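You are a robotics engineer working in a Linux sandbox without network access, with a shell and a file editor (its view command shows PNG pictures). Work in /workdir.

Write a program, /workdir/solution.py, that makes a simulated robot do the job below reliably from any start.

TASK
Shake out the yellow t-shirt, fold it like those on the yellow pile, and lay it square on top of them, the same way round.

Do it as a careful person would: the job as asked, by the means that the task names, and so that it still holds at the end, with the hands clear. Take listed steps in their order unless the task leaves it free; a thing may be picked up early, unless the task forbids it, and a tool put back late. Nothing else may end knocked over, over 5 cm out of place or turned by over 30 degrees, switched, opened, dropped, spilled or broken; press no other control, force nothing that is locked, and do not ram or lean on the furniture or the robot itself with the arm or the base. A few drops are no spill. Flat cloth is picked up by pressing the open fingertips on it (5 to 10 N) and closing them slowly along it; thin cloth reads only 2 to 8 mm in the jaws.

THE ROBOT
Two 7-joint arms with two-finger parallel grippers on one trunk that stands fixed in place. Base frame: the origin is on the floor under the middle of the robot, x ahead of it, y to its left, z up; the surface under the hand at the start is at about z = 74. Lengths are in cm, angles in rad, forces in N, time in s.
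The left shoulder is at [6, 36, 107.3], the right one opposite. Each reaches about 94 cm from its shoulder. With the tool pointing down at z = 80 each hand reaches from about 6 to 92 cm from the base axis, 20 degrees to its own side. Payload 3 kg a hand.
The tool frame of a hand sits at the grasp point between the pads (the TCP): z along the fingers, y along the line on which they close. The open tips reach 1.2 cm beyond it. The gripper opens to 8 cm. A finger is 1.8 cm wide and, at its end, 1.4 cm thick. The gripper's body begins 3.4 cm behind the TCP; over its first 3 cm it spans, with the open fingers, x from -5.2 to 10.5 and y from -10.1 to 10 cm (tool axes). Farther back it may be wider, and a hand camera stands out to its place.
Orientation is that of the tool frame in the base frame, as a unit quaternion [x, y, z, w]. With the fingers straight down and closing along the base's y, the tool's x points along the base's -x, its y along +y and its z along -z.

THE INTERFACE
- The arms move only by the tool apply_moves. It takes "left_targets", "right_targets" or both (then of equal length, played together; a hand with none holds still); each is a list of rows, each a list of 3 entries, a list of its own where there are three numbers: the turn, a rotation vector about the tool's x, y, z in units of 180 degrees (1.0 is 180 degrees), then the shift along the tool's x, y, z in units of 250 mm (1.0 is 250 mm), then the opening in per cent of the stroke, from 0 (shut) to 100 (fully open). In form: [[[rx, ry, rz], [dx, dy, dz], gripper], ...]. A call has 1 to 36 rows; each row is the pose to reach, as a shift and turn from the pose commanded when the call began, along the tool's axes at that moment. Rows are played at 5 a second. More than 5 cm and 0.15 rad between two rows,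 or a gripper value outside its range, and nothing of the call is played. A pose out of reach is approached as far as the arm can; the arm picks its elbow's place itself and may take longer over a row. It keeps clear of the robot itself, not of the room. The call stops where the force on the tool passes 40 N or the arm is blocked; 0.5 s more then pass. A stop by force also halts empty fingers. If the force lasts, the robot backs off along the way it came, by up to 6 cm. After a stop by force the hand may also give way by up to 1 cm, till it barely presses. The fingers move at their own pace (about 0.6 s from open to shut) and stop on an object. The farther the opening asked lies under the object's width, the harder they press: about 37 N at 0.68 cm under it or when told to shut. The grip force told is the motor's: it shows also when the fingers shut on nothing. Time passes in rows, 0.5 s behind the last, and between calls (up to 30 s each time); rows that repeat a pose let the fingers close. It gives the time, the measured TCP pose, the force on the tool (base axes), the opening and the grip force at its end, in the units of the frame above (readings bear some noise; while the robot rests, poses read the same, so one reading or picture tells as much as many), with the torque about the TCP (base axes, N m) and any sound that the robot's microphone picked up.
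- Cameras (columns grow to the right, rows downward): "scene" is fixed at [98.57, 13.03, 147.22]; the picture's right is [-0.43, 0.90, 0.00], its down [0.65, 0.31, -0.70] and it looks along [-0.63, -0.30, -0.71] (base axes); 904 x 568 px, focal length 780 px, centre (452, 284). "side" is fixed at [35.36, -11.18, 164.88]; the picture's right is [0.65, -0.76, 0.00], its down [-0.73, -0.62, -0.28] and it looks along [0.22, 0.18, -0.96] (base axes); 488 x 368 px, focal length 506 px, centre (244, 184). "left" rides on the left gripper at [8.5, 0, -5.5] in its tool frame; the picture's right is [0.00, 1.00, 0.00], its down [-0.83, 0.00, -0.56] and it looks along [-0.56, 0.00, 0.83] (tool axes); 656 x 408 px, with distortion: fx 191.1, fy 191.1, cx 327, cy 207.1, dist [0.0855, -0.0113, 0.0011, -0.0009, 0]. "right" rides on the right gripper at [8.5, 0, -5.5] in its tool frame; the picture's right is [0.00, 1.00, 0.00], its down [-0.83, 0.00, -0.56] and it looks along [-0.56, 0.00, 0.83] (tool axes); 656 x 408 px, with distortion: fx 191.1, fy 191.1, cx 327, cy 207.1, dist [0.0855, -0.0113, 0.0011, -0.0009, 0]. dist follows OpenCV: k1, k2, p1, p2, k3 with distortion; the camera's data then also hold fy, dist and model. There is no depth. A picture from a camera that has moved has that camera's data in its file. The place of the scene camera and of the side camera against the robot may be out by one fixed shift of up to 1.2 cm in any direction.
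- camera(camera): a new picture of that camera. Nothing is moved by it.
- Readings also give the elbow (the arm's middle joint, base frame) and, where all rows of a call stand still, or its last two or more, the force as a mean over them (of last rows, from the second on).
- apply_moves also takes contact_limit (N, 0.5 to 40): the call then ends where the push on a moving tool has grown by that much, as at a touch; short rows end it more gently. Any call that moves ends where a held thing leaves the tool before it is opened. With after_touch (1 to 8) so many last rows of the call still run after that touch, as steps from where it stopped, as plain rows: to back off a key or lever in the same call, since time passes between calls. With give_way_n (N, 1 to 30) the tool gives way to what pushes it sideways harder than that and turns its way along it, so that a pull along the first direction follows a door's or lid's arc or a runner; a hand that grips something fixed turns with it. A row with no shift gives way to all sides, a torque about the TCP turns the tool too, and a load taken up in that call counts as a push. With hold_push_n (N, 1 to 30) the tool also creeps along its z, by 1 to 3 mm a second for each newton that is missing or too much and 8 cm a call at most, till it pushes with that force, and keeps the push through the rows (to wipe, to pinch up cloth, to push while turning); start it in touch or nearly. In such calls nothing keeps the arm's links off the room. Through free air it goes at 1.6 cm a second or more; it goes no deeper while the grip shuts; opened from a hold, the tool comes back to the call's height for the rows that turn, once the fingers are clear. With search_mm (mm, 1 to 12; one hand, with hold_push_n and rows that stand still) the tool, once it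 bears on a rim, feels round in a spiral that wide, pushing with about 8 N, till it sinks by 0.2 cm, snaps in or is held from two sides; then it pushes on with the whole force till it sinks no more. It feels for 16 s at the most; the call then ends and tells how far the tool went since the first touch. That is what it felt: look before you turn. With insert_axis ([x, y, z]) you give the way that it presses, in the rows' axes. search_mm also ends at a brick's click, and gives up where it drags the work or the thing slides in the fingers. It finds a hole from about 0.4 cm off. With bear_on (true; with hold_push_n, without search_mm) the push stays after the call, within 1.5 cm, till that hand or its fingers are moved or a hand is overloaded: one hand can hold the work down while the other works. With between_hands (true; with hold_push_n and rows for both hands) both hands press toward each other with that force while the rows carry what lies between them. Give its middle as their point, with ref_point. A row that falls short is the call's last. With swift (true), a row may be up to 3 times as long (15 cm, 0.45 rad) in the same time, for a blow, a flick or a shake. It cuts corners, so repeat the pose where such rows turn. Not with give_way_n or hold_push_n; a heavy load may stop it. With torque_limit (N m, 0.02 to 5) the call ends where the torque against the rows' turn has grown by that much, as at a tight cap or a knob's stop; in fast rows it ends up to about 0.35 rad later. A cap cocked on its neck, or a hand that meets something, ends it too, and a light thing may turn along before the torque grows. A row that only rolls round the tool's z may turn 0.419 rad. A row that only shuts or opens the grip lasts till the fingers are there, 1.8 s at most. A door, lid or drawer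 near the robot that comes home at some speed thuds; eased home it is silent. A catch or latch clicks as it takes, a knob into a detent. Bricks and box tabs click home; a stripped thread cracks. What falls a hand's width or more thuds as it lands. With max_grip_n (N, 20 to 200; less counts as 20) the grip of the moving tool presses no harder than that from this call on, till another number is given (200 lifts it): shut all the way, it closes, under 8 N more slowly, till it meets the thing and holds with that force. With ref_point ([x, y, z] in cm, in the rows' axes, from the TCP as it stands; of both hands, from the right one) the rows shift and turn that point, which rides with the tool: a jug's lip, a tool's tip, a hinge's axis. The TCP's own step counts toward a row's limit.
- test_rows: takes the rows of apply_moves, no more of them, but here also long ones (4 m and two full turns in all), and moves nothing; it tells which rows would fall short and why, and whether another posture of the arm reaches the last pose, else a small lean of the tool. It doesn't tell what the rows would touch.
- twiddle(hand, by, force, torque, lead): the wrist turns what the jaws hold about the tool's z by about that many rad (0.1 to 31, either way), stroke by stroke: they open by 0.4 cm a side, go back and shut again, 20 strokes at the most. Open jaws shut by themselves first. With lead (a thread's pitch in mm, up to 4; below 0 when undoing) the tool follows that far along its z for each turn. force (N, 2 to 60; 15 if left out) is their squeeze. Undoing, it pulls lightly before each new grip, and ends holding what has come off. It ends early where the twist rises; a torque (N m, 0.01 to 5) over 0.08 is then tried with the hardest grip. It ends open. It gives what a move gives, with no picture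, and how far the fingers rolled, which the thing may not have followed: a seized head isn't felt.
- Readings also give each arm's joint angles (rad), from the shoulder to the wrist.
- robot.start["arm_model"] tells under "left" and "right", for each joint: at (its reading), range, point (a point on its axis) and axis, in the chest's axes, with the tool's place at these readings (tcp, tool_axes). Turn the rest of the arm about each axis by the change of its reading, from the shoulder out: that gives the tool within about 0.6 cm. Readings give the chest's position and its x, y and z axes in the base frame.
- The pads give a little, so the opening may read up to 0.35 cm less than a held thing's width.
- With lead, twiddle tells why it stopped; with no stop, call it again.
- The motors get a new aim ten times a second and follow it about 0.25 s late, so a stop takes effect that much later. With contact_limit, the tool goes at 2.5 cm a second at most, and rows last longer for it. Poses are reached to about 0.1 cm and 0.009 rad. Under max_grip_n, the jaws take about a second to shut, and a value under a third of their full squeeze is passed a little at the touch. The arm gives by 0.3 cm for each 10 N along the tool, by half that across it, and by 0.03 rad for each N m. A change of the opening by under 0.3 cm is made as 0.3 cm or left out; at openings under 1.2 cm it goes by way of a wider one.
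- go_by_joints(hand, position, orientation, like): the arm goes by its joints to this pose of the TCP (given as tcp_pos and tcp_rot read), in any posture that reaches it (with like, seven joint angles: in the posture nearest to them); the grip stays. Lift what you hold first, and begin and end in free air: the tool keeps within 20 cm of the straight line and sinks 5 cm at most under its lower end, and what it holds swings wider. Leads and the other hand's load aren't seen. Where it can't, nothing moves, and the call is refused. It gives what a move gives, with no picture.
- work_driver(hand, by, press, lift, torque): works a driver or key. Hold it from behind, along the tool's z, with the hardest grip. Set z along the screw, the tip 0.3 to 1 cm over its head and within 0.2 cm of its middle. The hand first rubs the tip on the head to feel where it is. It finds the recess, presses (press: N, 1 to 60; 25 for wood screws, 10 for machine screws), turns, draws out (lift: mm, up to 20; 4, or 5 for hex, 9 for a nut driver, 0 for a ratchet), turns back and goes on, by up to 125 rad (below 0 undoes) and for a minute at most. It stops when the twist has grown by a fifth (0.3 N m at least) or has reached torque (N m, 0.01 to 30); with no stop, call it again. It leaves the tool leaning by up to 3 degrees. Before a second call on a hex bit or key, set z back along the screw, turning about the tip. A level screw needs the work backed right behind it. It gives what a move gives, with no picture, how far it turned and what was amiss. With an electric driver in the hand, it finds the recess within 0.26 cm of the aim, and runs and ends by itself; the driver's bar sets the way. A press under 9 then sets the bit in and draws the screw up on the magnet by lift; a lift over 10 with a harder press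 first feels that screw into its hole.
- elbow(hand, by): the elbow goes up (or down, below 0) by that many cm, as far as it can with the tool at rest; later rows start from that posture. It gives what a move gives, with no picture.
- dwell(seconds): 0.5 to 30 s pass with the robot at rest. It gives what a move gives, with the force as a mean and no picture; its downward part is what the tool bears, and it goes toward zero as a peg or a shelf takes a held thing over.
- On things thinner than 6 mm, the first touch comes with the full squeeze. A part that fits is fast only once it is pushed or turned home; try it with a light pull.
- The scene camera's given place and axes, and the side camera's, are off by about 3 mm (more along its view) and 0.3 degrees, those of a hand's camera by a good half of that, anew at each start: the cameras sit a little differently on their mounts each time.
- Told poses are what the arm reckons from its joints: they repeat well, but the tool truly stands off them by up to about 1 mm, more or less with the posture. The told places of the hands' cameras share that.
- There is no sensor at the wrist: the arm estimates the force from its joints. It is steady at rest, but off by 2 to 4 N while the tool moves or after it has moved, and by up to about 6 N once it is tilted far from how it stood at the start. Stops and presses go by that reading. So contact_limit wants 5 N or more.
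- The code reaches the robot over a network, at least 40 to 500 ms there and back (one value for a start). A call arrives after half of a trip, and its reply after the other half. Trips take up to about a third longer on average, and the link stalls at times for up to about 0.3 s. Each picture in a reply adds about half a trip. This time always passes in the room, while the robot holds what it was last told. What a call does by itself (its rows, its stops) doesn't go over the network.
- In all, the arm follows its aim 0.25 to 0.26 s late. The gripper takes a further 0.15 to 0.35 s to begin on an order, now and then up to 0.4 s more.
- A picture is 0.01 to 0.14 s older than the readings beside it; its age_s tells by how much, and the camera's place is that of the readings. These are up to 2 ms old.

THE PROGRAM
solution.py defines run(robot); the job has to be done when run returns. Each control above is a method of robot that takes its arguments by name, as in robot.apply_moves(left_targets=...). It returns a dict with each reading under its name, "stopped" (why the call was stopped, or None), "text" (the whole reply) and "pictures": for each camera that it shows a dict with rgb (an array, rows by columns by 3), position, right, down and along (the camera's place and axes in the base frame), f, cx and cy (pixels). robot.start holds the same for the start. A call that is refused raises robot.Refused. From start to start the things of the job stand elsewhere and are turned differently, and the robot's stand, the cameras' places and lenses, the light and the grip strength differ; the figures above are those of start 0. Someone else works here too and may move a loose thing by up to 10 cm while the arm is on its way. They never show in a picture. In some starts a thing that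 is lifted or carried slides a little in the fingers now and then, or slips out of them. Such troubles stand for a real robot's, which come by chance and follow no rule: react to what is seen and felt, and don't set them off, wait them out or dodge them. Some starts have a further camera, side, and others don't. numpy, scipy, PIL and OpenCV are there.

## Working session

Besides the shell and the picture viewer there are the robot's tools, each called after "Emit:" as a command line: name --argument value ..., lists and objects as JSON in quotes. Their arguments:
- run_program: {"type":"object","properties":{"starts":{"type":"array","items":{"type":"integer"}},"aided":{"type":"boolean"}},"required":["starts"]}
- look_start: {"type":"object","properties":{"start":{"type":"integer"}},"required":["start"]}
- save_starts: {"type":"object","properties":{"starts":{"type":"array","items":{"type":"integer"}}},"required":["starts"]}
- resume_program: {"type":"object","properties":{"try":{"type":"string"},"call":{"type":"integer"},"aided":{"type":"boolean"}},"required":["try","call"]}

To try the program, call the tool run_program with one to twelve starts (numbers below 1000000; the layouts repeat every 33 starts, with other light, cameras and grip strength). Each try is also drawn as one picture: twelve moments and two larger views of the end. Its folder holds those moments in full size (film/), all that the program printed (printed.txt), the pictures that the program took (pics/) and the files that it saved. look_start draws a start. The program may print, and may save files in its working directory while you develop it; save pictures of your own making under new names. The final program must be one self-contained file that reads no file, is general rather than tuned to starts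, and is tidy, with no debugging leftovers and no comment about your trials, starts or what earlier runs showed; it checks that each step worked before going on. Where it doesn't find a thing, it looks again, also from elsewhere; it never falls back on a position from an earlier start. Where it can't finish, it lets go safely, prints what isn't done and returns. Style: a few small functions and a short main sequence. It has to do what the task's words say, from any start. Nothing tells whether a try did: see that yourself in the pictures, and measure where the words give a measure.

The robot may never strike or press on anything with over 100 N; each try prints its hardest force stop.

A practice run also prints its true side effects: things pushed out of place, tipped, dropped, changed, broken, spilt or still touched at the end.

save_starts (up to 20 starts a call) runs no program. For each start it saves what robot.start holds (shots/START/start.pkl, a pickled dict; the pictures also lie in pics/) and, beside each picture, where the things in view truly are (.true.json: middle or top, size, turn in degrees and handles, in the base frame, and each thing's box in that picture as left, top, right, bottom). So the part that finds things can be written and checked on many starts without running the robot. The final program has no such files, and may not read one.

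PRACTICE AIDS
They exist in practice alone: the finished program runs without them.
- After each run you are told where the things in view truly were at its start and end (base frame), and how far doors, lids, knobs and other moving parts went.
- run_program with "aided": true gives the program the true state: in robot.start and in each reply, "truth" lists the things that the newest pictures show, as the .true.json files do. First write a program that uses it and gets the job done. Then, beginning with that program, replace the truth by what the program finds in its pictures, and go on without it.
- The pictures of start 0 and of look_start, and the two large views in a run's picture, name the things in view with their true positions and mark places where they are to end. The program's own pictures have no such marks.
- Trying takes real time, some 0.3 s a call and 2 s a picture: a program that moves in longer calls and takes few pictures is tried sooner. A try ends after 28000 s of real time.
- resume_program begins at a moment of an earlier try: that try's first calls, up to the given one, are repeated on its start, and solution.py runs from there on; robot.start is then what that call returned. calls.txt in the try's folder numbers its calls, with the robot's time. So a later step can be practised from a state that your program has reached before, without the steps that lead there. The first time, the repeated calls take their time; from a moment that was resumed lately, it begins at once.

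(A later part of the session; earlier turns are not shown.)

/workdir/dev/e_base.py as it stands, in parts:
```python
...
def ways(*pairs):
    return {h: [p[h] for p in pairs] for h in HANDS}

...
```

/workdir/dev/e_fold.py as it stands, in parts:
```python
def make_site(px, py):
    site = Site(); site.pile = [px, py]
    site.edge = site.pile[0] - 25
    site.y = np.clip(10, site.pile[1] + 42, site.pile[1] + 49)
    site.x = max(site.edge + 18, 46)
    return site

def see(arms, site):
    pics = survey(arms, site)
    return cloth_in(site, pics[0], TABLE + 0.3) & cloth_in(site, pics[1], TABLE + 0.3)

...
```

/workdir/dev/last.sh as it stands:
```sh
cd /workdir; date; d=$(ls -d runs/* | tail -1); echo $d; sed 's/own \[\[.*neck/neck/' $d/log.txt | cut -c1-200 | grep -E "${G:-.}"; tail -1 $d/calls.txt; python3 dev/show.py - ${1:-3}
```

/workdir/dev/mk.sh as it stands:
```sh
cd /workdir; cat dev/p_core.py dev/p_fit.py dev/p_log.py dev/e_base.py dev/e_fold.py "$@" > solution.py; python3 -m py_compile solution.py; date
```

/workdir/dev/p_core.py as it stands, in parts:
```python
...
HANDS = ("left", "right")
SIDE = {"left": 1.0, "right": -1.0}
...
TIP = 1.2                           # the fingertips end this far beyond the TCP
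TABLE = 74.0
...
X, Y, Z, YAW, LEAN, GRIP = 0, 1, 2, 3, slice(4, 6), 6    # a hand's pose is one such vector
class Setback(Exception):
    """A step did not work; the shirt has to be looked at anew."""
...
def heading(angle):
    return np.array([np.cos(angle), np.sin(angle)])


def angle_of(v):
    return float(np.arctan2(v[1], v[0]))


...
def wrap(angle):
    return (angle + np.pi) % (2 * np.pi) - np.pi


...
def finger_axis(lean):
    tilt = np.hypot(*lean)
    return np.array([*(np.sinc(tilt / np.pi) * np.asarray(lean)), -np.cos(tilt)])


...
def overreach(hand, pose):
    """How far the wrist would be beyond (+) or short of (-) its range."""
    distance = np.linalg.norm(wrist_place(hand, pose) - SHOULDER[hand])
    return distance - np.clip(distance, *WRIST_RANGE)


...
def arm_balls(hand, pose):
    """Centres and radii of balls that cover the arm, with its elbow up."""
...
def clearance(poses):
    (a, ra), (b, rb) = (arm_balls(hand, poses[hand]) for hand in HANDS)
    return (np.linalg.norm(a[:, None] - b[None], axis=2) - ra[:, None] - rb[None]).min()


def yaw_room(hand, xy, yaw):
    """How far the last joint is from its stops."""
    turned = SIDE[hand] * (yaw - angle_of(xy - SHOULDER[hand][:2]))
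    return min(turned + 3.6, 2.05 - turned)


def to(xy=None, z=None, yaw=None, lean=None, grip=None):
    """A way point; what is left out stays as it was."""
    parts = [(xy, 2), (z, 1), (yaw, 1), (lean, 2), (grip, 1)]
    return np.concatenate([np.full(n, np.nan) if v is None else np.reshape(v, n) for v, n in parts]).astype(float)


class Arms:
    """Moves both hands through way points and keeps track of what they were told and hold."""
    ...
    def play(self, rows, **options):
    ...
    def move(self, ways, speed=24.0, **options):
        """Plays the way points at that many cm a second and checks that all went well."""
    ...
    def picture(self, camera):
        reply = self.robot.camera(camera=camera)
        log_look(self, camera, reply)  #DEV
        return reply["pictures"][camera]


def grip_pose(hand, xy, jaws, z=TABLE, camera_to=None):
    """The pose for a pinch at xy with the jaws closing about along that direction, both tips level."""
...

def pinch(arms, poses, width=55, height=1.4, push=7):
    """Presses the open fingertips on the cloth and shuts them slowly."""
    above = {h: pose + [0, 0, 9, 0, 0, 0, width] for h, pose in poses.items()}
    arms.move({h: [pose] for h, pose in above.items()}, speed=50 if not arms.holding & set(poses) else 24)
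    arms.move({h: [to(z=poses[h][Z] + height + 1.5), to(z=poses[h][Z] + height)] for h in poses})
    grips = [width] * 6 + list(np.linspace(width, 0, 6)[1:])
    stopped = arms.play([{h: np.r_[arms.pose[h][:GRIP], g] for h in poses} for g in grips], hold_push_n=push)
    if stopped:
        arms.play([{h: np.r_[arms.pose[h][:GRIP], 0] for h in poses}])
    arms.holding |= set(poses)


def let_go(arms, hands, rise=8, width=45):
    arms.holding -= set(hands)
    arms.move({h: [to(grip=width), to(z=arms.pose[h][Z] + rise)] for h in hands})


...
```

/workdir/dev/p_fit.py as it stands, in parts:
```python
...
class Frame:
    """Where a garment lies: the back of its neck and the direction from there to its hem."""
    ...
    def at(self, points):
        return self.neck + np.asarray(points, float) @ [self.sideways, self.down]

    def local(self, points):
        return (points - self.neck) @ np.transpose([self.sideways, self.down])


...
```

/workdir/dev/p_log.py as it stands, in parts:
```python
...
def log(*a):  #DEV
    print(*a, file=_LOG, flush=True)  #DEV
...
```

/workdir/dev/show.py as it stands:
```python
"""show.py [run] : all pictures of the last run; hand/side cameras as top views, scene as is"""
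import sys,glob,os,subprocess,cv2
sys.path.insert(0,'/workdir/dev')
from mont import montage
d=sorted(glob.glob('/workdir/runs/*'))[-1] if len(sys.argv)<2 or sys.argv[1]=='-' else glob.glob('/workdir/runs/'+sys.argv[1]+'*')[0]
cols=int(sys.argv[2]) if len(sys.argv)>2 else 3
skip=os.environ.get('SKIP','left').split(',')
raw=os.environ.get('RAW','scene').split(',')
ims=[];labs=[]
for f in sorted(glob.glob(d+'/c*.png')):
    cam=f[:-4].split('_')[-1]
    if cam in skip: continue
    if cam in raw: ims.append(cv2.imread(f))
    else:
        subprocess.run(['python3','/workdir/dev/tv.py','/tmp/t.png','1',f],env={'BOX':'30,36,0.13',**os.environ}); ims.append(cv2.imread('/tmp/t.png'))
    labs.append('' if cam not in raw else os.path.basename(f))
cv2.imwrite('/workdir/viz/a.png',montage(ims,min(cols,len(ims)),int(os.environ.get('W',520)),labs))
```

View /workdir/viz/a.png

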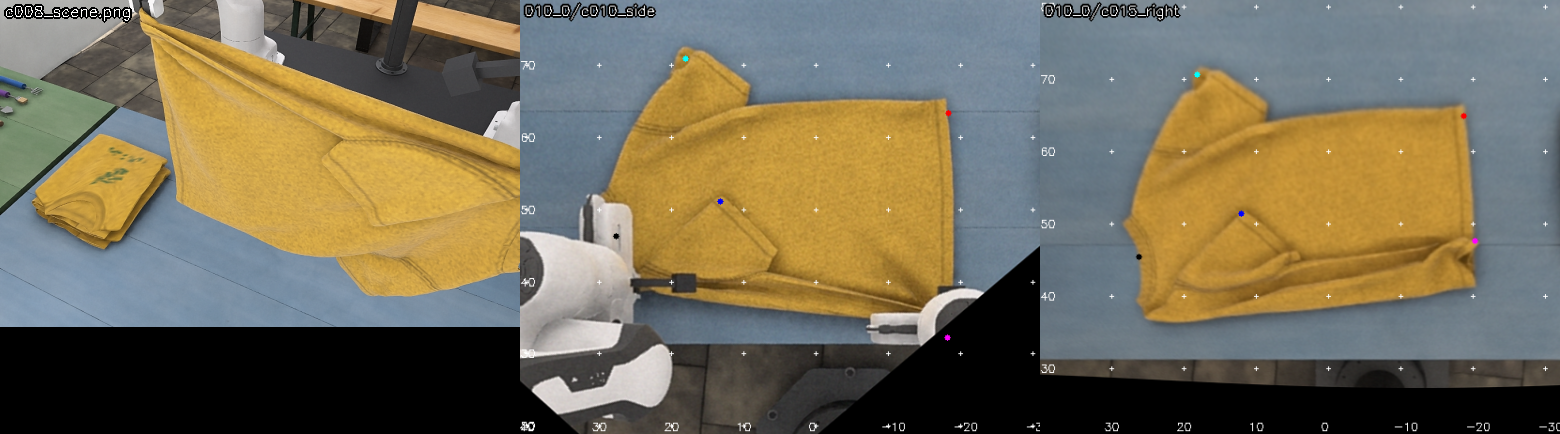

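```bash
cd /workdir; cat > /tmp/cl.py <<'E'
exec(open('/workdir/dev/p_core.py').read())
import itertools
def opts(h,xy):
    out=[]
    for yaw in np.radians(np.arange(-270,271,30)):
        if yaw_room(h,xy,yaw)<0.2: continue
        for tilt in (-0.55,-0.3,0,0.3):
            lean=tilt*heading(yaw)
            p=np.r_[np.r_[xy,TABLE]-TIP*finger_axis(lean),yaw,lean,0]
            if overreach(h,p)==0: out.append((p,yaw,tilt))
    return out
for y in (23,0,-19):
  for x in (40,52):
    for far in HANDS:
        xy={h:np.array([x+(17 if h==far else 0),y]) for h in HANDS}
        res=[(clearance({'left':a[0],'right':b[0]}),round(np.degrees(a[1])),a[2],round(np.degrees(b[1])),b[2]) for a in opts('left',xy['left']) for b in opts('right',xy['right'])]
        res.sort(reverse=True)
        up=[r for r in res if r[2]==0 and r[4]==0]
        print(y,x,far,[(round(r[0],1),)+r[1:] for r in res[:1]],[(round(r[0],1),)+r[1:] for r in up[:1]])
print('side by side')
for y in (23,0,-19):
  for x in (40,65):
        xy={h:np.array([x,y+8.5*SIDE[h]]) for h in HANDS}
        res=[(clearance({'left':a[0],'right':b[0]}),round(np.degrees(a[1])),a[2],round(np.degrees(b[1])),b[2]) for a in opts('left',xy['left']) for b in opts('right',xy['right'])]
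        res.sort(reverse=True)
        up=[r for r in res if r[2]==0 and r[4]==0]
        print(y,x,[(round(r[0],1),)+r[1:] for r in res[:1]],[(round(r[0],1),)+r[1:] for r in up[:1]])
E
python3 /tmp/cl.py | sed 's/np.float64//g'
```

```text
23 40 left [((6.9), -180, 0.3, 240, -0.55)] [((-7.9), 90, 0, 180, 0)]
23 40 right [((7.3), -30, 0.3, 120, 0.3)] []
23 52 left [((6.4), -180, 0.3, 240, -0.55)] [((-9.6), 90, 0, 180, 0)]
23 52 right [] []
0 40 left [((8.9), 30, -0.55, 0, 0.3)] [((-4.1), 60, 0, 180, 0)]
0 40 right [((8.9), 0, 0.3, -30, -0.55)] [((-4.1), 30, 0, 210, 0)]
0 52 left [((7.5), 60, -0.55, 30, 0.3)] [((-5.5), 60, 0, 210, 0)]
0 52 right [((7.5), -30, 0.3, -60, -0.55)] [((-5.5), 60, 0, 210, 0)]
-19 40 left [((8.5), -150, 0.3, 30, 0.3)] [((-2.2), 30, 0, 210, 0)]
-19 40 right [((7.2), -30, 0.3, -60, -0.55)] [((-7.3), 30, 0, 210, 0)]
-19 52 left [((-0.9), -210, -0.55, 30, 0.3)] []
-19 52 right [((6.9), -240, -0.55, 180, 0.3)] [((-9.0), 30, 0, 180, 0)]
side by side
23 40 [((12.4), -90, 0.3, 90, 0.3)] [((4.0), -60, 0, 120, 0)]
23 65 [((12.4), -90, 0.3, 90, 0.3)] [((4.0), -60, 0, 120, 0)]
0 40 [((12.4), -90, 0.3, 90, 0.3)] [((4.0), -60, 0, 120, 0)]
0 65 [((12.4), -90, 0.3, 90, 0.3)] [((4.0), -60, 0, 120, 0)]
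-19 40 [((12.4), -90, 0.3, 90, 0.3)] [((4.0), -60, 0, 120, 0)]
-19 65 [((12.4), -90, 0.3, 90, 0.3)] [((4.0), -60, 0, 120, 0)]
```

```bash
cd /workdir; cat > dev/e7.py <<'E'
def fold_over(arms, frame, held, line=10.4):
    way = {h: [] for h in held}
    for h, p in held.items():
        side = np.sign(p[0]); r = abs(p[0]) - line
        for a in np.radians([25, 55, 90, 125, 155, 180]):
            way[h].append(to(frame.at((side * (line + r * np.cos(a)), p[1])), TABLE + 1.7 + 0.75 * r * np.sin(a) + 0.8 * a / np.pi))
    arms.move(way, speed=15)
    let_go(arms, list(held), width=35)

def run(robot):
    arms = Arms(robot)
    site = make_site(56, -43.3)
    try:
        frame = Frame((44.9, 26.2), np.radians(-84.9))
        held = {"left": frame.local(np.array([70.0, 16.5])), "right": frame.local(np.array([64.8, -16.5]))}
        log(held)
        pinch(arms, {h: grip_pose(h, frame.at(p), frame.sideways) for h, p in held.items()})
        fold_over(arms, frame, held, 11.0)
        see(arms, site)
    except Setback as e:
        log("SETBACK", e); print("SETBACK", e)
E
sh dev/mk.sh dev/e7.py
```

```text
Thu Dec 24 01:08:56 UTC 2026
```

Emit:
resume_program --try "010_start0" --call 40 --aided true

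```text
start 0: the program ran to its end; ended at 129 s after 8 calls; force stops 0; side effects: none; picture: runs/011_start0/film.png
truly, at the start (base frame, cm): yellow t-shirt middle [57.6, 2.6, 77.0], its own corners (two of the hem, then the upper outer ends) [[50.0, 5.3, 74.2], [56.3, -0.1, 74.5], [55.8, -5.8, 74.1], [52.8, 11.9, 74.1]], the middle of its top edge [67.3, -0.6, 74.9], 18% lying open; folded yellow t-shirt middle [56.0, -43.3, 77.1], turned -89.0 degrees; folded yellow t-shirt middle [56.8, -42.8, 75.0], turned -91.0 degrees; eaves frame middle [63.0, 54.0, 74.5], turned -90.0 degrees; potted nerve plant middle [39.0, 46.5, 77.3], turned -90.0 degrees; glasshouse roof middle [49.0, 54.0, 77.3], turned -90.0 degrees
truly, at the end (base frame, cm): yellow t-shirt middle [48.1, 4.1, 74.9], its own corners (two of the hem, then the upper outer ends) [[54.8, -19.6, 75.7], [49.7, -20.1, 74.8], [52.2, 12.0, 74.8], [44.9, 14.8, 78.0]], the middle of its top edge [46.5, 26.3, 74.2], 46% lying open
```

```bash
cd /workdir; W=800 BOX=20,32,0.08 sh dev/last.sh
```

```text
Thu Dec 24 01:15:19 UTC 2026
runs/011_start0
{'left': array([24.13835606, 11.89284519]), 'right': array([16.02543073, 44.29995   ])}
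[1] t=107.3 w=215 n=4 swift l:[70.1, 16.6, 84.2] y-1.48 L0.00 F[-0.2, 0.3, 2.6] o4.36 q[0.5, -0.3, 0.2, -1.3] r:[64.8, -16.5, 84.2] y-1.48 L0.00 F[1.1, 0.3, 1.9] o4.39 q[0.3, 0.0, -0.0, 1.8] 
[2] t=109.0 w=218 n=3 l:[70.2, 16.5, 76.7] y-1.48 L0.00 F[-0.1, 0.9, 0.2] o4.36 q[0.5, -0.2, 0.3, -1.4] r:[64.8, -16.5, 76.6] y-1.48 L0.00 F[2.7, -1.8, 2.1] o4.39 q[0.3, 0.0, -0.0, 1.8] 
[3] t=114.5 w=245 n=11 hold_push_n l:[70.2, 16.5, 75.4] y-1.48 L0.00 F[0.1, -0.1, 7.0] o0.34 q[0.5, -0.2, 0.3, -1.4] r:[65.0, -16.4, 75.4] y-1.48 L0.00 F[0.2, -0.6, 7.1] o0.34 q[0.3, 0.0, -0.0, 1.8] 
[4] t=118.4 w=271 n=14 l:[43.8, 14.1, 76.2] y-1.48 L0.00 F[2.5, 0.8, 3.4] o0.34 q[0.7, -0.1, 0.3, -1.2] r:[54.6, -17.4, 76.2] y-1.48 L0.00 F[3.8, 0.5, 1.8] o0.34 q[0.4, -0.0, 0.0, 1.8] 
[5] t=124.9 w=324 n=3 l:[43.8, 14.0, 84.0] y-1.48 L0.00 F[0.3, -0.3, 2.2] o2.84 q[0.8, -0.3, 0.1, -1.0] r:[54.6, -17.4, 84.3] y-1.48 L0.00 F[1.2, -1.8, 1.5] o2.84 q[0.4, -0.0, 0.0, 1.8] 
[6] t=127.0 w=326 n=4 swift l:[54.8, 23.5, 115.6] y0.00 L0.20 F[-0.1, -0.5, 1.4] o7.97 q[0.6, -0.4, 0.0, 0.3] r:[54.7, -12.4, 115.7] y0.00 L0.20 F[0.6, -0.9, 0.1] o7.96 q[0.3, 0.1, 0.1, 0.4] 
[7] look left neck [46.5, 26.3, 74.2] open 0.46 top 78.0{}
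[8] look right neck [46.5, 26.3, 74.2] open 0.46 top 78.0{}
48 128.2 s camera
```

View /workdir/viz/a.png

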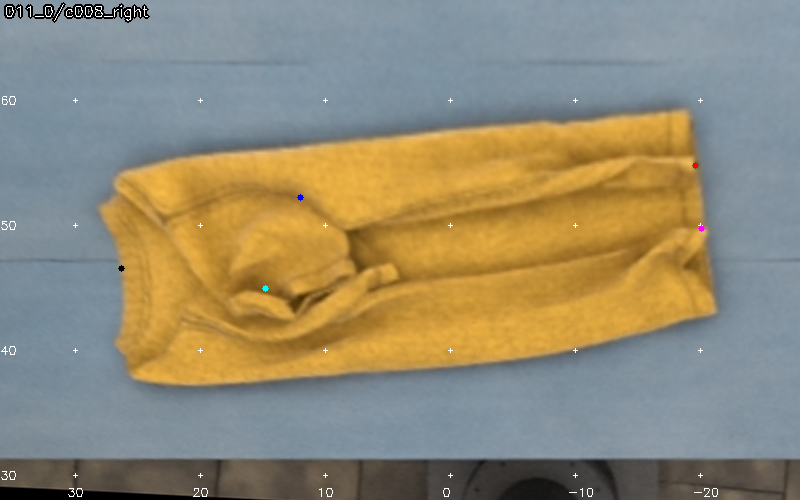

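```bash
cd /workdir; ls runs/011_start0/film runs/011_start0/pics; python3 -c "
import cv2;print(cv2.imread('runs/011_start0/film.png').shape)"
```

```text
runs/011_start0/film:
00_63s.png
01_70s.png
02_77s.png
03_77s.png
04_84s.png
05_91s.png
06_102s.png
07_107s.png
08_114s.png
09_114s.png
10_125s.png
11_129s.png

runs/011_start0/pics:
056_right.json
056_right.png
066_left.json
066_left.png
067_right.json
067_right.png
(1000, 1280, 3)
```

View /workdir/runs/011_start0/film.png

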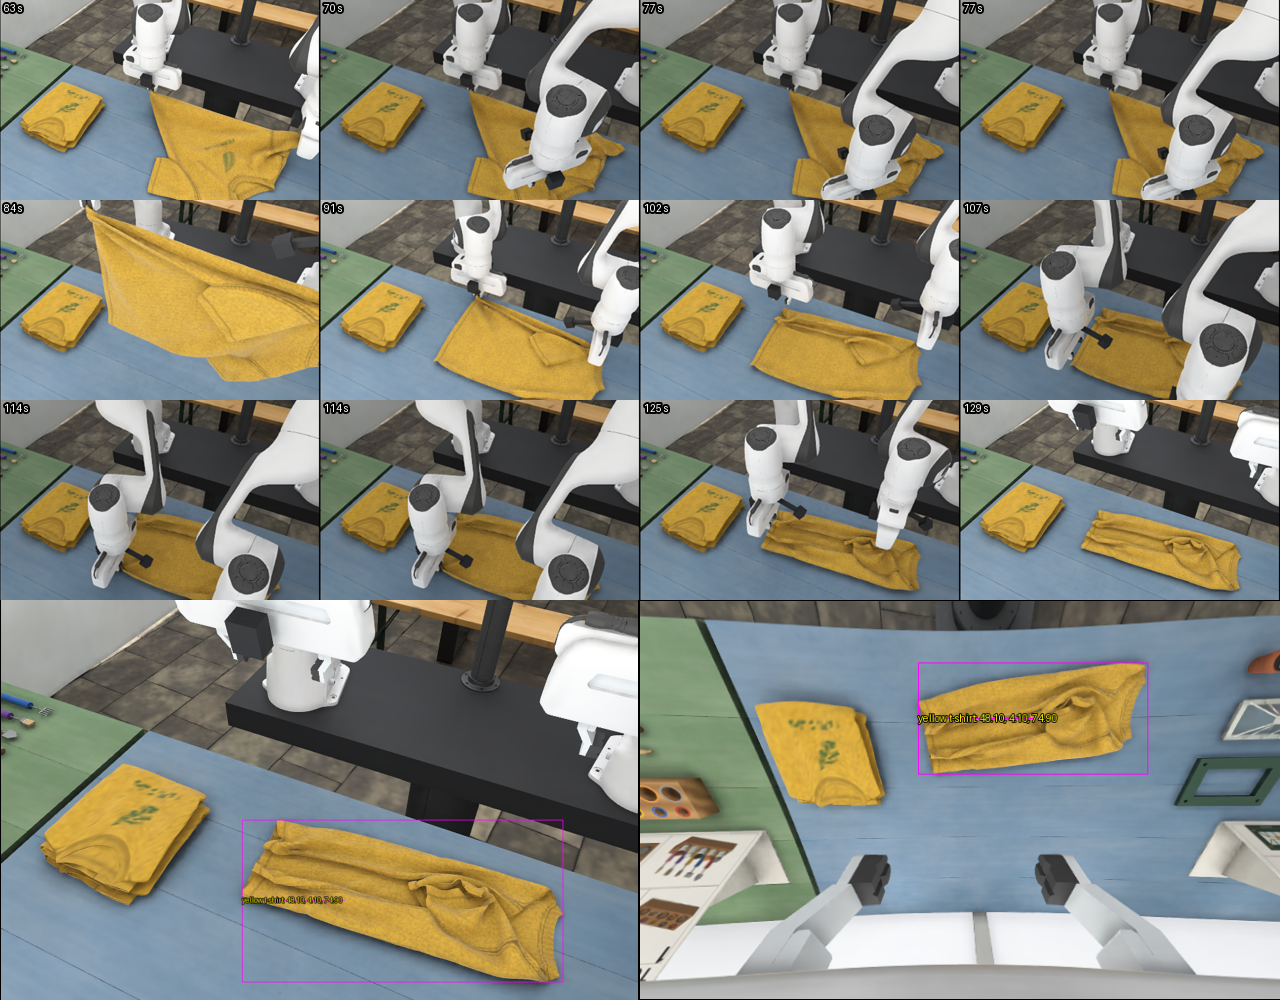

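```bash
cd /workdir; cat > dev/e8.py <<'E'
def run(robot):
    arms = Arms(robot)
    site = make_site(56, -43.3)
    try:
        frame = Frame((46.5, 26.3), np.radians(-84.5))
        arms.move({"right": [to((42, -50), 112)]}, speed=50)
        pinch(arms, {"left": grip_pose("left", frame.at((0, 2.2)), frame.down)})
        r = 21
        arc = lambda a: to(frame.at((0, 23.2 - r * np.cos(np.radians(a)))), TABLE + 2 + 0.8 * r * np.sin(np.radians(a)) + 1.5 * a / 180)
        arms.move({"left": [arc(a) for a in (20, 45, 70)]}, speed=15)
        arms.picture("scene")
        arms.move({"left": [arc(a) for a in (90, 115, 140)]}, speed=15)
        arms.picture("scene")
        arms.move({"left": [arc(a) for a in (160, 180)]}, speed=15)
        arms.picture("scene")
        let_go(arms, ["left"], width=45)
        see(arms, site)
        arms.picture("scene")
    except Setback as e:
        log("SETBACK", e); print("SETBACK", e)
E
sh dev/mk.sh dev/e8.py
```

```text
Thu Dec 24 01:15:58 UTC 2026
```

Emit:
resume_program --try "011_start0" --call 48 --aided true

```text
start 0: the program ran to its end; ended at 141 s after 5 calls; force stops 0; side effects: none; picture: runs/012_start0/film.png
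truly, at the start (base frame, cm): yellow t-shirt middle [57.6, 2.6, 77.0], its own corners (two of the hem, then the upper outer ends) [[50.0, 5.3, 74.2], [56.3, -0.1, 74.5], [55.8, -5.8, 74.1], [52.8, 11.9, 74.1]], the middle of its top edge [67.3, -0.6, 74.9], 18% lying open; folded yellow t-shirt middle [56.0, -43.3, 77.1], turned -89.0 degrees; folded yellow t-shirt middle [56.8, -42.8, 75.0], turned -91.0 degrees; eaves frame middle [63.0, 54.0, 74.5], turned -90.0 degrees; potted nerve plant middle [39.0, 46.5, 77.3], turned -90.0 degrees; glasshouse roof middle [49.0, 54.0, 77.3], turned -90.0 degrees
truly, at the end (base frame, cm): yellow t-shirt middle [48.1, 4.1, 74.9], its own corners (two of the hem, then the upper outer ends) [[54.8, -19.6, 75.7], [49.7, -20.1, 74.8], [52.2, 12.0, 74.8], [44.9, 14.8, 78.0]], the middle of its top edge [46.5, 26.3, 74.2], 46% lying open; folded yellow t-shirt middle [56.0, -43.3, 77.1], turned -89.0 degrees; potted nerve plant middle [39.0, 46.5, 77.3], turned -90.0 degrees; folded yellow t-shirt middle [56.8, -42.8, 75.0], turned -91.0 degrees
SETBACK the left hand holds nothing
```

```bash
cd /workdir; W=600 BOX=20,32,0.08 sh dev/last.sh
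```

```text
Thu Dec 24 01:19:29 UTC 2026
runs/012_start0
[1] t=130.5 w=128 n=4 swift r:[42.0, -50.0, 112.1] y-0.00 L0.20 F[2.5, -0.3, 1.2] o7.96 q[0.0, -0.3, -0.2, -0.2] 
[2] t=133.1 w=129 n=4 swift l:[46.6, 24.2, 84.3] y0.10 L0.00 F[2.0, -0.8, -0.1] o4.37 q[0.7, -0.4, 0.1, 0.3] 
[3] t=134.7 w=133 n=3 l:[46.6, 24.2, 76.6] y0.10 L0.00 F[1.3, 0.3, 3.1] o4.37 q[0.6, -0.2, 0.4, 0.1] 
[4] t=138.4 w=149 n=11 hold_push_n l:[46.5, 24.2, 75.7] y0.10 L0.01 F[0.4, 1.4, 0.8] o0.0 q[0.6, -0.2, 0.4, 0.1] 
[5] t=141.2 w=154 n=9 l:[48.0, 10.4, 92.5] y0.10 L0.01 F[1.7, 0.7, 2.8] o0.0 q[0.9, -0.4, 0.0, 0.6] 
SETBACK the left hand holds nothing
53 141.2 s apply_movesTraceback (most recent call last):
  File "/workdir/dev/show.py", line 17, in <module>
    cv2.imwrite('/workdir/viz/a.png',montage(ims,min(cols,len(ims)),int(os.environ.get('W',520)),labs))
                                     ~~~~~~~^^^^^^^^^^^^^^^^^^^^^^^^^^^^^^^^^^^^^^^^^^^^^^^^^^^^^^^^^^
  File "/workdir/dev/mont.py", line 12, in montage
    H=max(i.shape[0] for i in out)
ValueError: max() iterable argument is empty
```

View /workdir/viz/a.png

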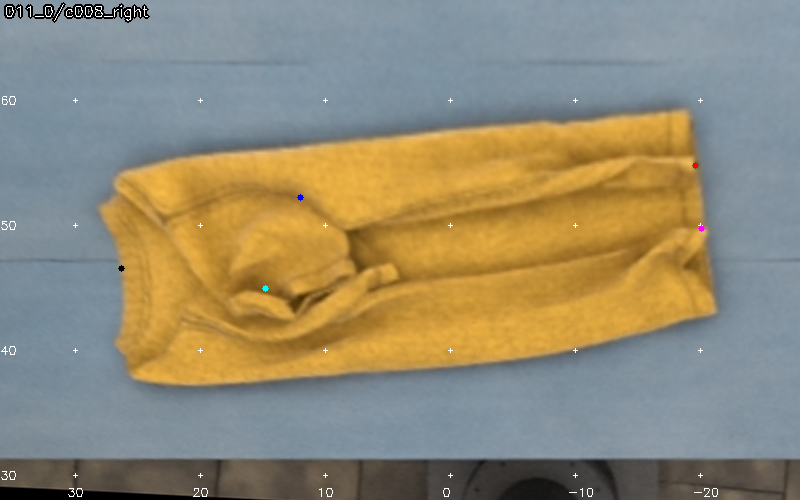

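```bash
cd /workdir; python3 - <<'E'
s=open('dev/p_core.py').read()
a=s.index('def pinch('); b=s.index('def let_go')
s=s[:a]+'''def pinch(arms, poses, width=55, height=0.8, push=7):
    """Presses the open fingertips on the cloth and shuts them slowly."""
    above = {h: pose + [0, 0, 9, 0, 0, 0, width] for h, pose in poses.items()}
    arms.move({h: [pose] for h, pose in above.items()}, speed=50 if not arms.holding & set(poses) else 24)
    arms.move({h: [to(z=poses[h][Z] + height + 1.5), to(z=poses[h][Z] + height)] for h in poses})
    grips = [width] * 6 + list(np.linspace(width, 0, 6)[1:])
    stopped = arms.play([{h: np.r_[arms.pose[h][:GRIP], g] for h in poses} for g in grips], hold_push_n=push)
    log(arms.reply["text"].split("\\n")[-4:])  #DEV
    if stopped:
        arms.play([{h: np.r_[arms.pose[h][:GRIP], 0] for h in poses}])
    arms.holding |= set(poses)


'''+s[b:]
s=s.replace('''log(arms.reply["text"].split("\\n")[-4:])''','''log([l for l in arms.reply["text"].split("\\n") if not l.startswith(("left_", "right_", "chest", "t:", "left joints", "right joints"))])''')
open('dev/p_core.py','w').write(s)
E
sh dev/mk.sh dev/e8.py
```

```text
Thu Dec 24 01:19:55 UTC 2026
```

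Emit:
resume_program --try "011_start0" --call 48 --aided true

```text
start 0: the program ran to its end; ended at 161 s after 15 calls; force stops 0; side effects: none; picture: runs/013_start0/film.png
truly, at the start (base frame, cm): yellow t-shirt middle [57.6, 2.6, 77.0], its own corners (two of the hem, then the upper outer ends) [[50.0, 5.3, 74.2], [56.3, -0.1, 74.5], [55.8, -5.8, 74.1], [52.8, 11.9, 74.1]], the middle of its top edge [67.3, -0.6, 74.9], 18% lying open; folded yellow t-shirt middle [56.0, -43.3, 77.1], turned -89.0 degrees; folded yellow t-shirt middle [56.8, -42.8, 75.0], turned -91.0 degrees; eaves frame middle [63.0, 54.0, 74.5], turned -90.0 degrees; potted nerve plant middle [39.0, 46.5, 77.3], turned -90.0 degrees; glasshouse roof middle [49.0, 54.0, 77.3], turned -90.0 degrees
truly, at the end (base frame, cm): yellow t-shirt middle [49.2, -6.3, 75.8], its own corners (two of the hem, then the upper outer ends) [[52.8, -18.4, 75.4], [49.5, -19.8, 74.8], [54.2, -3.0, 76.9], [47.5, -3.7, 74.5]], the middle of its top edge [50.7, -15.3, 75.5], 24% lying open
```

```bash
cd /workdir; W=600 BOX=20,32,0.08 sh dev/last.sh
```

```text
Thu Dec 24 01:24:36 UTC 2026
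runs/013_start0
[1] t=130.4 w=3 n=4 swift r:[42.0, -50.0, 112.2] y-0.00 L0.20 F[2.0, -2.1, 0.3] o7.96 q[0.0, -0.3, -0.2, -0.2] 
[2] t=132.2 w=4 n=4 swift l:[46.6, 24.2, 84.3] y0.10 L0.00 F[1.4, -0.2, 2.3] o4.37 q[0.7, -0.4, 0.1, 0.3] 
[3] t=133.8 w=8 n=3 l:[46.6, 24.2, 76.0] y0.10 L0.00 F[0.8, 0.2, 1.7] o4.37 q[0.5, -0.2, 0.4, 0.1] 
[4] t=143.5 w=59 n=11 hold_push_n l:[46.6, 24.1, 75.5] y0.09 L0.00 F[-0.9, 2.0, 6.8] o0.67 q[0.5, -0.2, 0.4, 0.1] 
[]
[5] t=146.3 w=89 n=9 l:[48.0, 10.3, 92.1] y0.09 L0.00 F[1.3, 2.0, 0.6] o0.16 q[0.9, -0.3, 0.0, 0.6] 
[6] look scene neck [49.0, 10.8, 89.0] open 0.36 top 90.9{}
[7] t=149.8 w=136 n=9 l:[50.4, -12.9, 87.6] y0.09 L0.00 F[-0.6, 0.1, 1.4] o0.16 q[1.0, -0.2, 0.1, 0.8] 
[8] look scene neck [50.6, -11.4, 85.0] open 0.25 top 86.4{}
[9] t=152.6 w=179 n=5 l:[50.8, -17.6, 77.2] y0.09 L0.00 F[1.4, 1.3, 3.7] o0.16 q[1.0, -0.1, 0.2, 0.9] 
[10] look scene neck [50.6, -15.8, 75.1] open 0.24 top 81.1{}
[11] t=155.7 w=213 n=3 l:[50.8, -17.7, 85.1] y0.09 L0.00 F[-0.3, 0.7, 1.2] o3.56 q[1.0, -0.2, 0.1, 0.9] 
[12] t=158.1 w=218 n=6 swift l:[55.1, 23.8, 115.7] y0.00 L0.20 F[-1.1, 0.6, 0.0] o7.97 q[0.6, -0.4, 0.0, 0.2] r:[55.0, -12.1, 116.1] y0.00 L0.20 F[1.0, 0.4, 0.1] o7.96 q[0.3, 0.1, 0.1, 0.4] 
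[13] look left neck [50.7, -15.3, 75.5] open 0.24 top 80.9{}
[14] look right neck [50.7, -15.3, 75.5] open 0.24 top 80.9{}
[15] look scene neck [50.7, -15.3, 75.5] open 0.24 top 80.9{}
63 160.3 s camera
```

View /workdir/viz/a.png

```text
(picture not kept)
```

```bash
cd /workdir; cat > dev/e_pair.py <<'E'

def grip_options(hand, xy, jaws, z, turn=0.0):
    """(cost, pose) of all pinches at xy with both tips level; the wrist can still turn by that much."""
    options = []
    for off in np.radians([0, 20, -20, 40, -40, 65, -65, 90]):
        for yaw in wrap(angle_of(jaws) - np.pi / 2 + off) + np.pi * np.arange(-2, 3):
            if min(yaw_room(hand, xy, yaw), yaw_room(hand, xy, yaw + turn) - 0.3) < 0.15:
                continue
            for tilt in (0, -0.15, 0.15, -0.3, 0.3, -0.45, -0.6):
                lean = tilt * heading(yaw)
                pose = np.r_[np.r_[xy, z] - TIP * finger_axis(lean), yaw, lean, 0]
                if overreach(hand, pose) == 0:
                    options.append((2 * abs(off) + 1.5 * abs(tilt) + 0.05 * abs(yaw), pose))
    return sorted(options, key=lambda option: option[0])


def grip_pair(spots, jaws, z=TABLE, turn=0.0):
    options = {h: grip_options(h, spots[h], jaws, z, turn) for h in HANDS}
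    balls = {h: [arm_balls(h, pose) for _, pose in options[h]] for h in HANDS}
    best = (np.inf, None)
    for (ca, pa), (a, ra) in zip(options["left"], balls["left"]):
        for (cb, pb), (b, rb) in zip(options["right"], balls["right"]):
            if ca + cb < best[0]:
                gap = (np.linalg.norm(a[:, None] - b[None], axis=2) - ra[:, None] - rb[None]).min()
                cost = ca + cb + 0.4 * max(6 - gap, 0)
                if gap > 2 and cost < best[0]:
                    best = cost, {"left": pa, "right": pb}
    if best[1] is None:
        raise Setback("the hands cannot both reach the cloth")
    return best[1]


class Pair:
    """Both hands as they hold an edge of the cloth between them."""

    def __init__(self, arms, width=None, angle=None):
        line = (arms.pose["left"] - arms.pose["right"])[:2]
        self.angle = angle_of(line) if angle is None else angle
        self.width = np.linalg.norm(line) if width is None else width
        self.centre = (arms.pose["left"] + arms.pose["right"])[:2] / 2
        self.yaw = {h: arms.pose[h][YAW] for h in HANDS}
        self.spread = 0.3 if self.width < 25 else 0.0

    def at(self, centre, height, angle=np.pi / 2):
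        line = heading(angle)
        return {h: to(centre + SIDE[h] * self.width / 2 * line, TABLE + height, self.yaw[h] + angle - self.angle,
                      -SIDE[h] * self.spread * line) for h in HANDS}
E
cat > dev/e9.py <<'E'
def run(robot):
    arms = Arms(robot)
    site = make_site(56, -43.3)
    try:
        arms.move({"left": [to(z=TABLE + 3)]})
        let_go(arms, ["left"])
        was = Frame((56.0, 22.0), np.radians(-134.8))
        p = grip_pose("left", was.at((10.6, 3.0)), was.sideways); p[YAW] -= np.pi
        pinch(arms, {"left": p})
        yaws = {"left": arms.pose["left"][YAW] + np.radians(45), "right": 0.0}
        fold, y0, W, L = 44.0, 0.0, 21.5, 38.0
        def at(s, z, extra=5.6, dx=0):
            return {"left": to((fold + s, y0 + 21.5), TABLE + z, yaws["left"], (0, 0)), "right": to((fold + s + dx, y0 - 21.7), TABLE + z + extra, 0.0, (0, 0))}
        arms.move(ways({"left": to((62, 14), TABLE + 22), "right": to((50, -20), TABLE + 20)}, at(18, L + 8)))
        arms.move(ways(*[at(18, L + 8 + dz) for dz in (10, 10, -2, -2) * 2]), speed=65)
        far = L - W + 14
        arms.move(ways(at(far, L + 4), at(far, L + 4), at(far, L + 4), at(far, L), at(-13, 15, 3.5, -4.3)))
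        arms.picture("side")
        arms.move(ways(at(-6, 18.5, 5, -2), at(3, 19, 5.5), at(11, 16, 4.5, 2), at(17, 9.5, 4, 2), at(20.5, 3, 3, -1), at(20.5, 3, 0, -5)), speed=15)
        arms.picture("side")
        let_go(arms, HANDS, width=35)
        see(arms, site)
        arms.picture("scene")
    except Setback as e:
        log("SETBACK", e); print("SETBACK", e)
E
sh dev/mk.sh dev/e_pair.py dev/e9.py
```

```text
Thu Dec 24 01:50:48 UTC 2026
```

Emit:
resume_program --try "006_start0" --call 25 --aided true

```text
start 0: the program ran to its end; ended at 102 s after 16 calls; force stops 0; side effects: none; picture: runs/014_start0/film.png
truly, at the start (base frame, cm): yellow t-shirt middle [57.6, 2.6, 77.0], its own corners (two of the hem, then the upper outer ends) [[50.0, 5.3, 74.2], [56.3, -0.1, 74.5], [55.8, -5.8, 74.1], [52.8, 11.9, 74.1]], the middle of its top edge [67.3, -0.6, 74.9], 18% lying open; folded yellow t-shirt middle [56.0, -43.3, 77.1], turned -89.0 degrees; folded yellow t-shirt middle [56.8, -42.8, 75.0], turned -91.0 degrees; eaves frame middle [63.0, 54.0, 74.5], turned -90.0 degrees; potted nerve plant middle [39.0, 46.5, 77.3], turned -90.0 degrees; glasshouse roof middle [49.0, 54.0, 77.3], turned -90.0 degrees
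truly, at the end (base frame, cm): yellow t-shirt middle [55.5, 2.4, 74.7], its own corners (two of the hem, then the upper outer ends) [[45.3, -21.5, 74.2], [61.8, -22.8, 74.2], [61.1, 9.9, 74.1], [55.0, 12.7, 74.8]], the middle of its top edge [56.3, 24.8, 74.2], 61% lying open
```

```bash
cd /workdir; W=600 BOX=22,32,0.08 sh dev/last.sh 2
```

```text
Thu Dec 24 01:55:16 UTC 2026
runs/014_start0
[1] t=65.8 w=16 n=2 l:[36.9, 30.4, 77.0] y-1.61 L0.10 F[-0.8, 0.0, 3.1] o0.4 q[0.1, 0.1, -0.1, -1.3] 
[2] t=67.9 w=28 n=3 l:[36.9, 30.4, 84.9] y-1.61 L0.12 F[0.4, -0.1, 1.5] o3.6 q[0.0, 0.2, 0.1, -1.5] 
[3] t=69.8 w=39 n=4 swift l:[61.5, 12.4, 84.0] y-2.35 L0.00 F[0.5, -0.7, 1.0] o4.39 q[0.2, 0.2, -0.2, -1.8] 
[4] t=71.4 w=48 n=3 l:[61.4, 12.4, 75.9] y-2.35 L0.00 F[-0.6, 0.7, 1.5] o4.39 q[0.2, 0.2, -0.2, -1.8] 
[5] t=76.0 w=76 n=11 hold_push_n l:[61.5, 12.4, 75.5] y-2.35 L0.00 F[-0.5, 0.8, 6.9] o0.34 q[0.2, 0.2, -0.3, -1.8] 
[]
[6] t=79.7 w=96 n=13 l:[62.2, 21.3, 119.8] y-1.57 L0.00 F[0.5, -3.8, 0.9] o0.34 q[0.0, 0.2, -0.0, -1.3] r:[61.8, -21.6, 125.7] y0.00 L0.00 F[1.1, 1.7, -1.2] o0.32 q[0.2, 0.1, -0.0, 0.3] 
[7] t=83.4 w=116 n=8 swift l:[62.2, 21.4, 117.7] y-1.57 L0.00 F[0.0, -2.4, 2.6] o0.34 q[0.0, 0.2, -0.0, -1.3] r:[61.8, -21.7, 123.7] y0.00 L0.00 F[2.6, 1.9, 0.2] o0.32 q[0.2, 0.1, -0.0, 0.3] 
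[8] t=88.6 w=146 n=20 l:[31.0, 21.4, 89.0] y-1.57 L0.22 F[0.3, -2.6, 2.4] o0.34 q[0.2, 0.3, 0.2, -1.2] r:[26.6, -21.6, 92.6] y0.00 L0.36 F[1.6, 3.5, -0.6] o0.32 q[0.3, 0.3, 0.1, 0.5] 
[9] look side neck [32.9, 25.0, 80.3] open 0.52 top 93.4{}
[10] t=94.6 w=180 n=21 l:[64.4, 21.5, 76.7] y-1.57 L0.00 F[-0.5, -2.3, 1.8] o0.34 q[0.1, 0.1, -0.2, -1.2] r:[59.5, -21.8, 77.2] y0.00 L0.00 F[2.5, 1.1, 1.4] o0.32 q[0.2, 0.1, -0.1, 0.3] 
[11] look side neck [56.5, 24.7, 74.2] open 0.58 top 77.8{}
[12] t=97.5 w=195 n=3 l:[64.5, 21.5, 84.7] y-1.57 L0.00 F[1.1, 0.4, 1.8] o2.75 q[0.1, 0.2, -0.1, -1.2] r:[59.5, -21.8, 85.0] y0.00 L0.00 F[2.5, -1.3, 1.1] o2.83 q[0.2, 0.1, -0.1, 0.3] 
[13] t=99.2 w=196 n=4 swift l:[55.2, 23.6, 115.8] y0.00 L0.20 F[1.1, -0.3, 0.5] o7.96 q[0.1, 0.1, 0.0, 0.2] r:[54.9, -12.3, 116.0] y0.00 L0.20 F[0.8, -1.8, -1.8] o7.99 q[0.2, 0.2, 0.1, 0.4] 
[14] look left neck [56.3, 24.8, 74.2] open 0.61 top 77.0{}
[15] look right neck [56.3, 24.8, 74.2] open 0.61 top 77.0{}
[16] look scene neck [56.3, 24.8, 74.2] open 0.61 top 77.0{}
41 101.6 s camera
```

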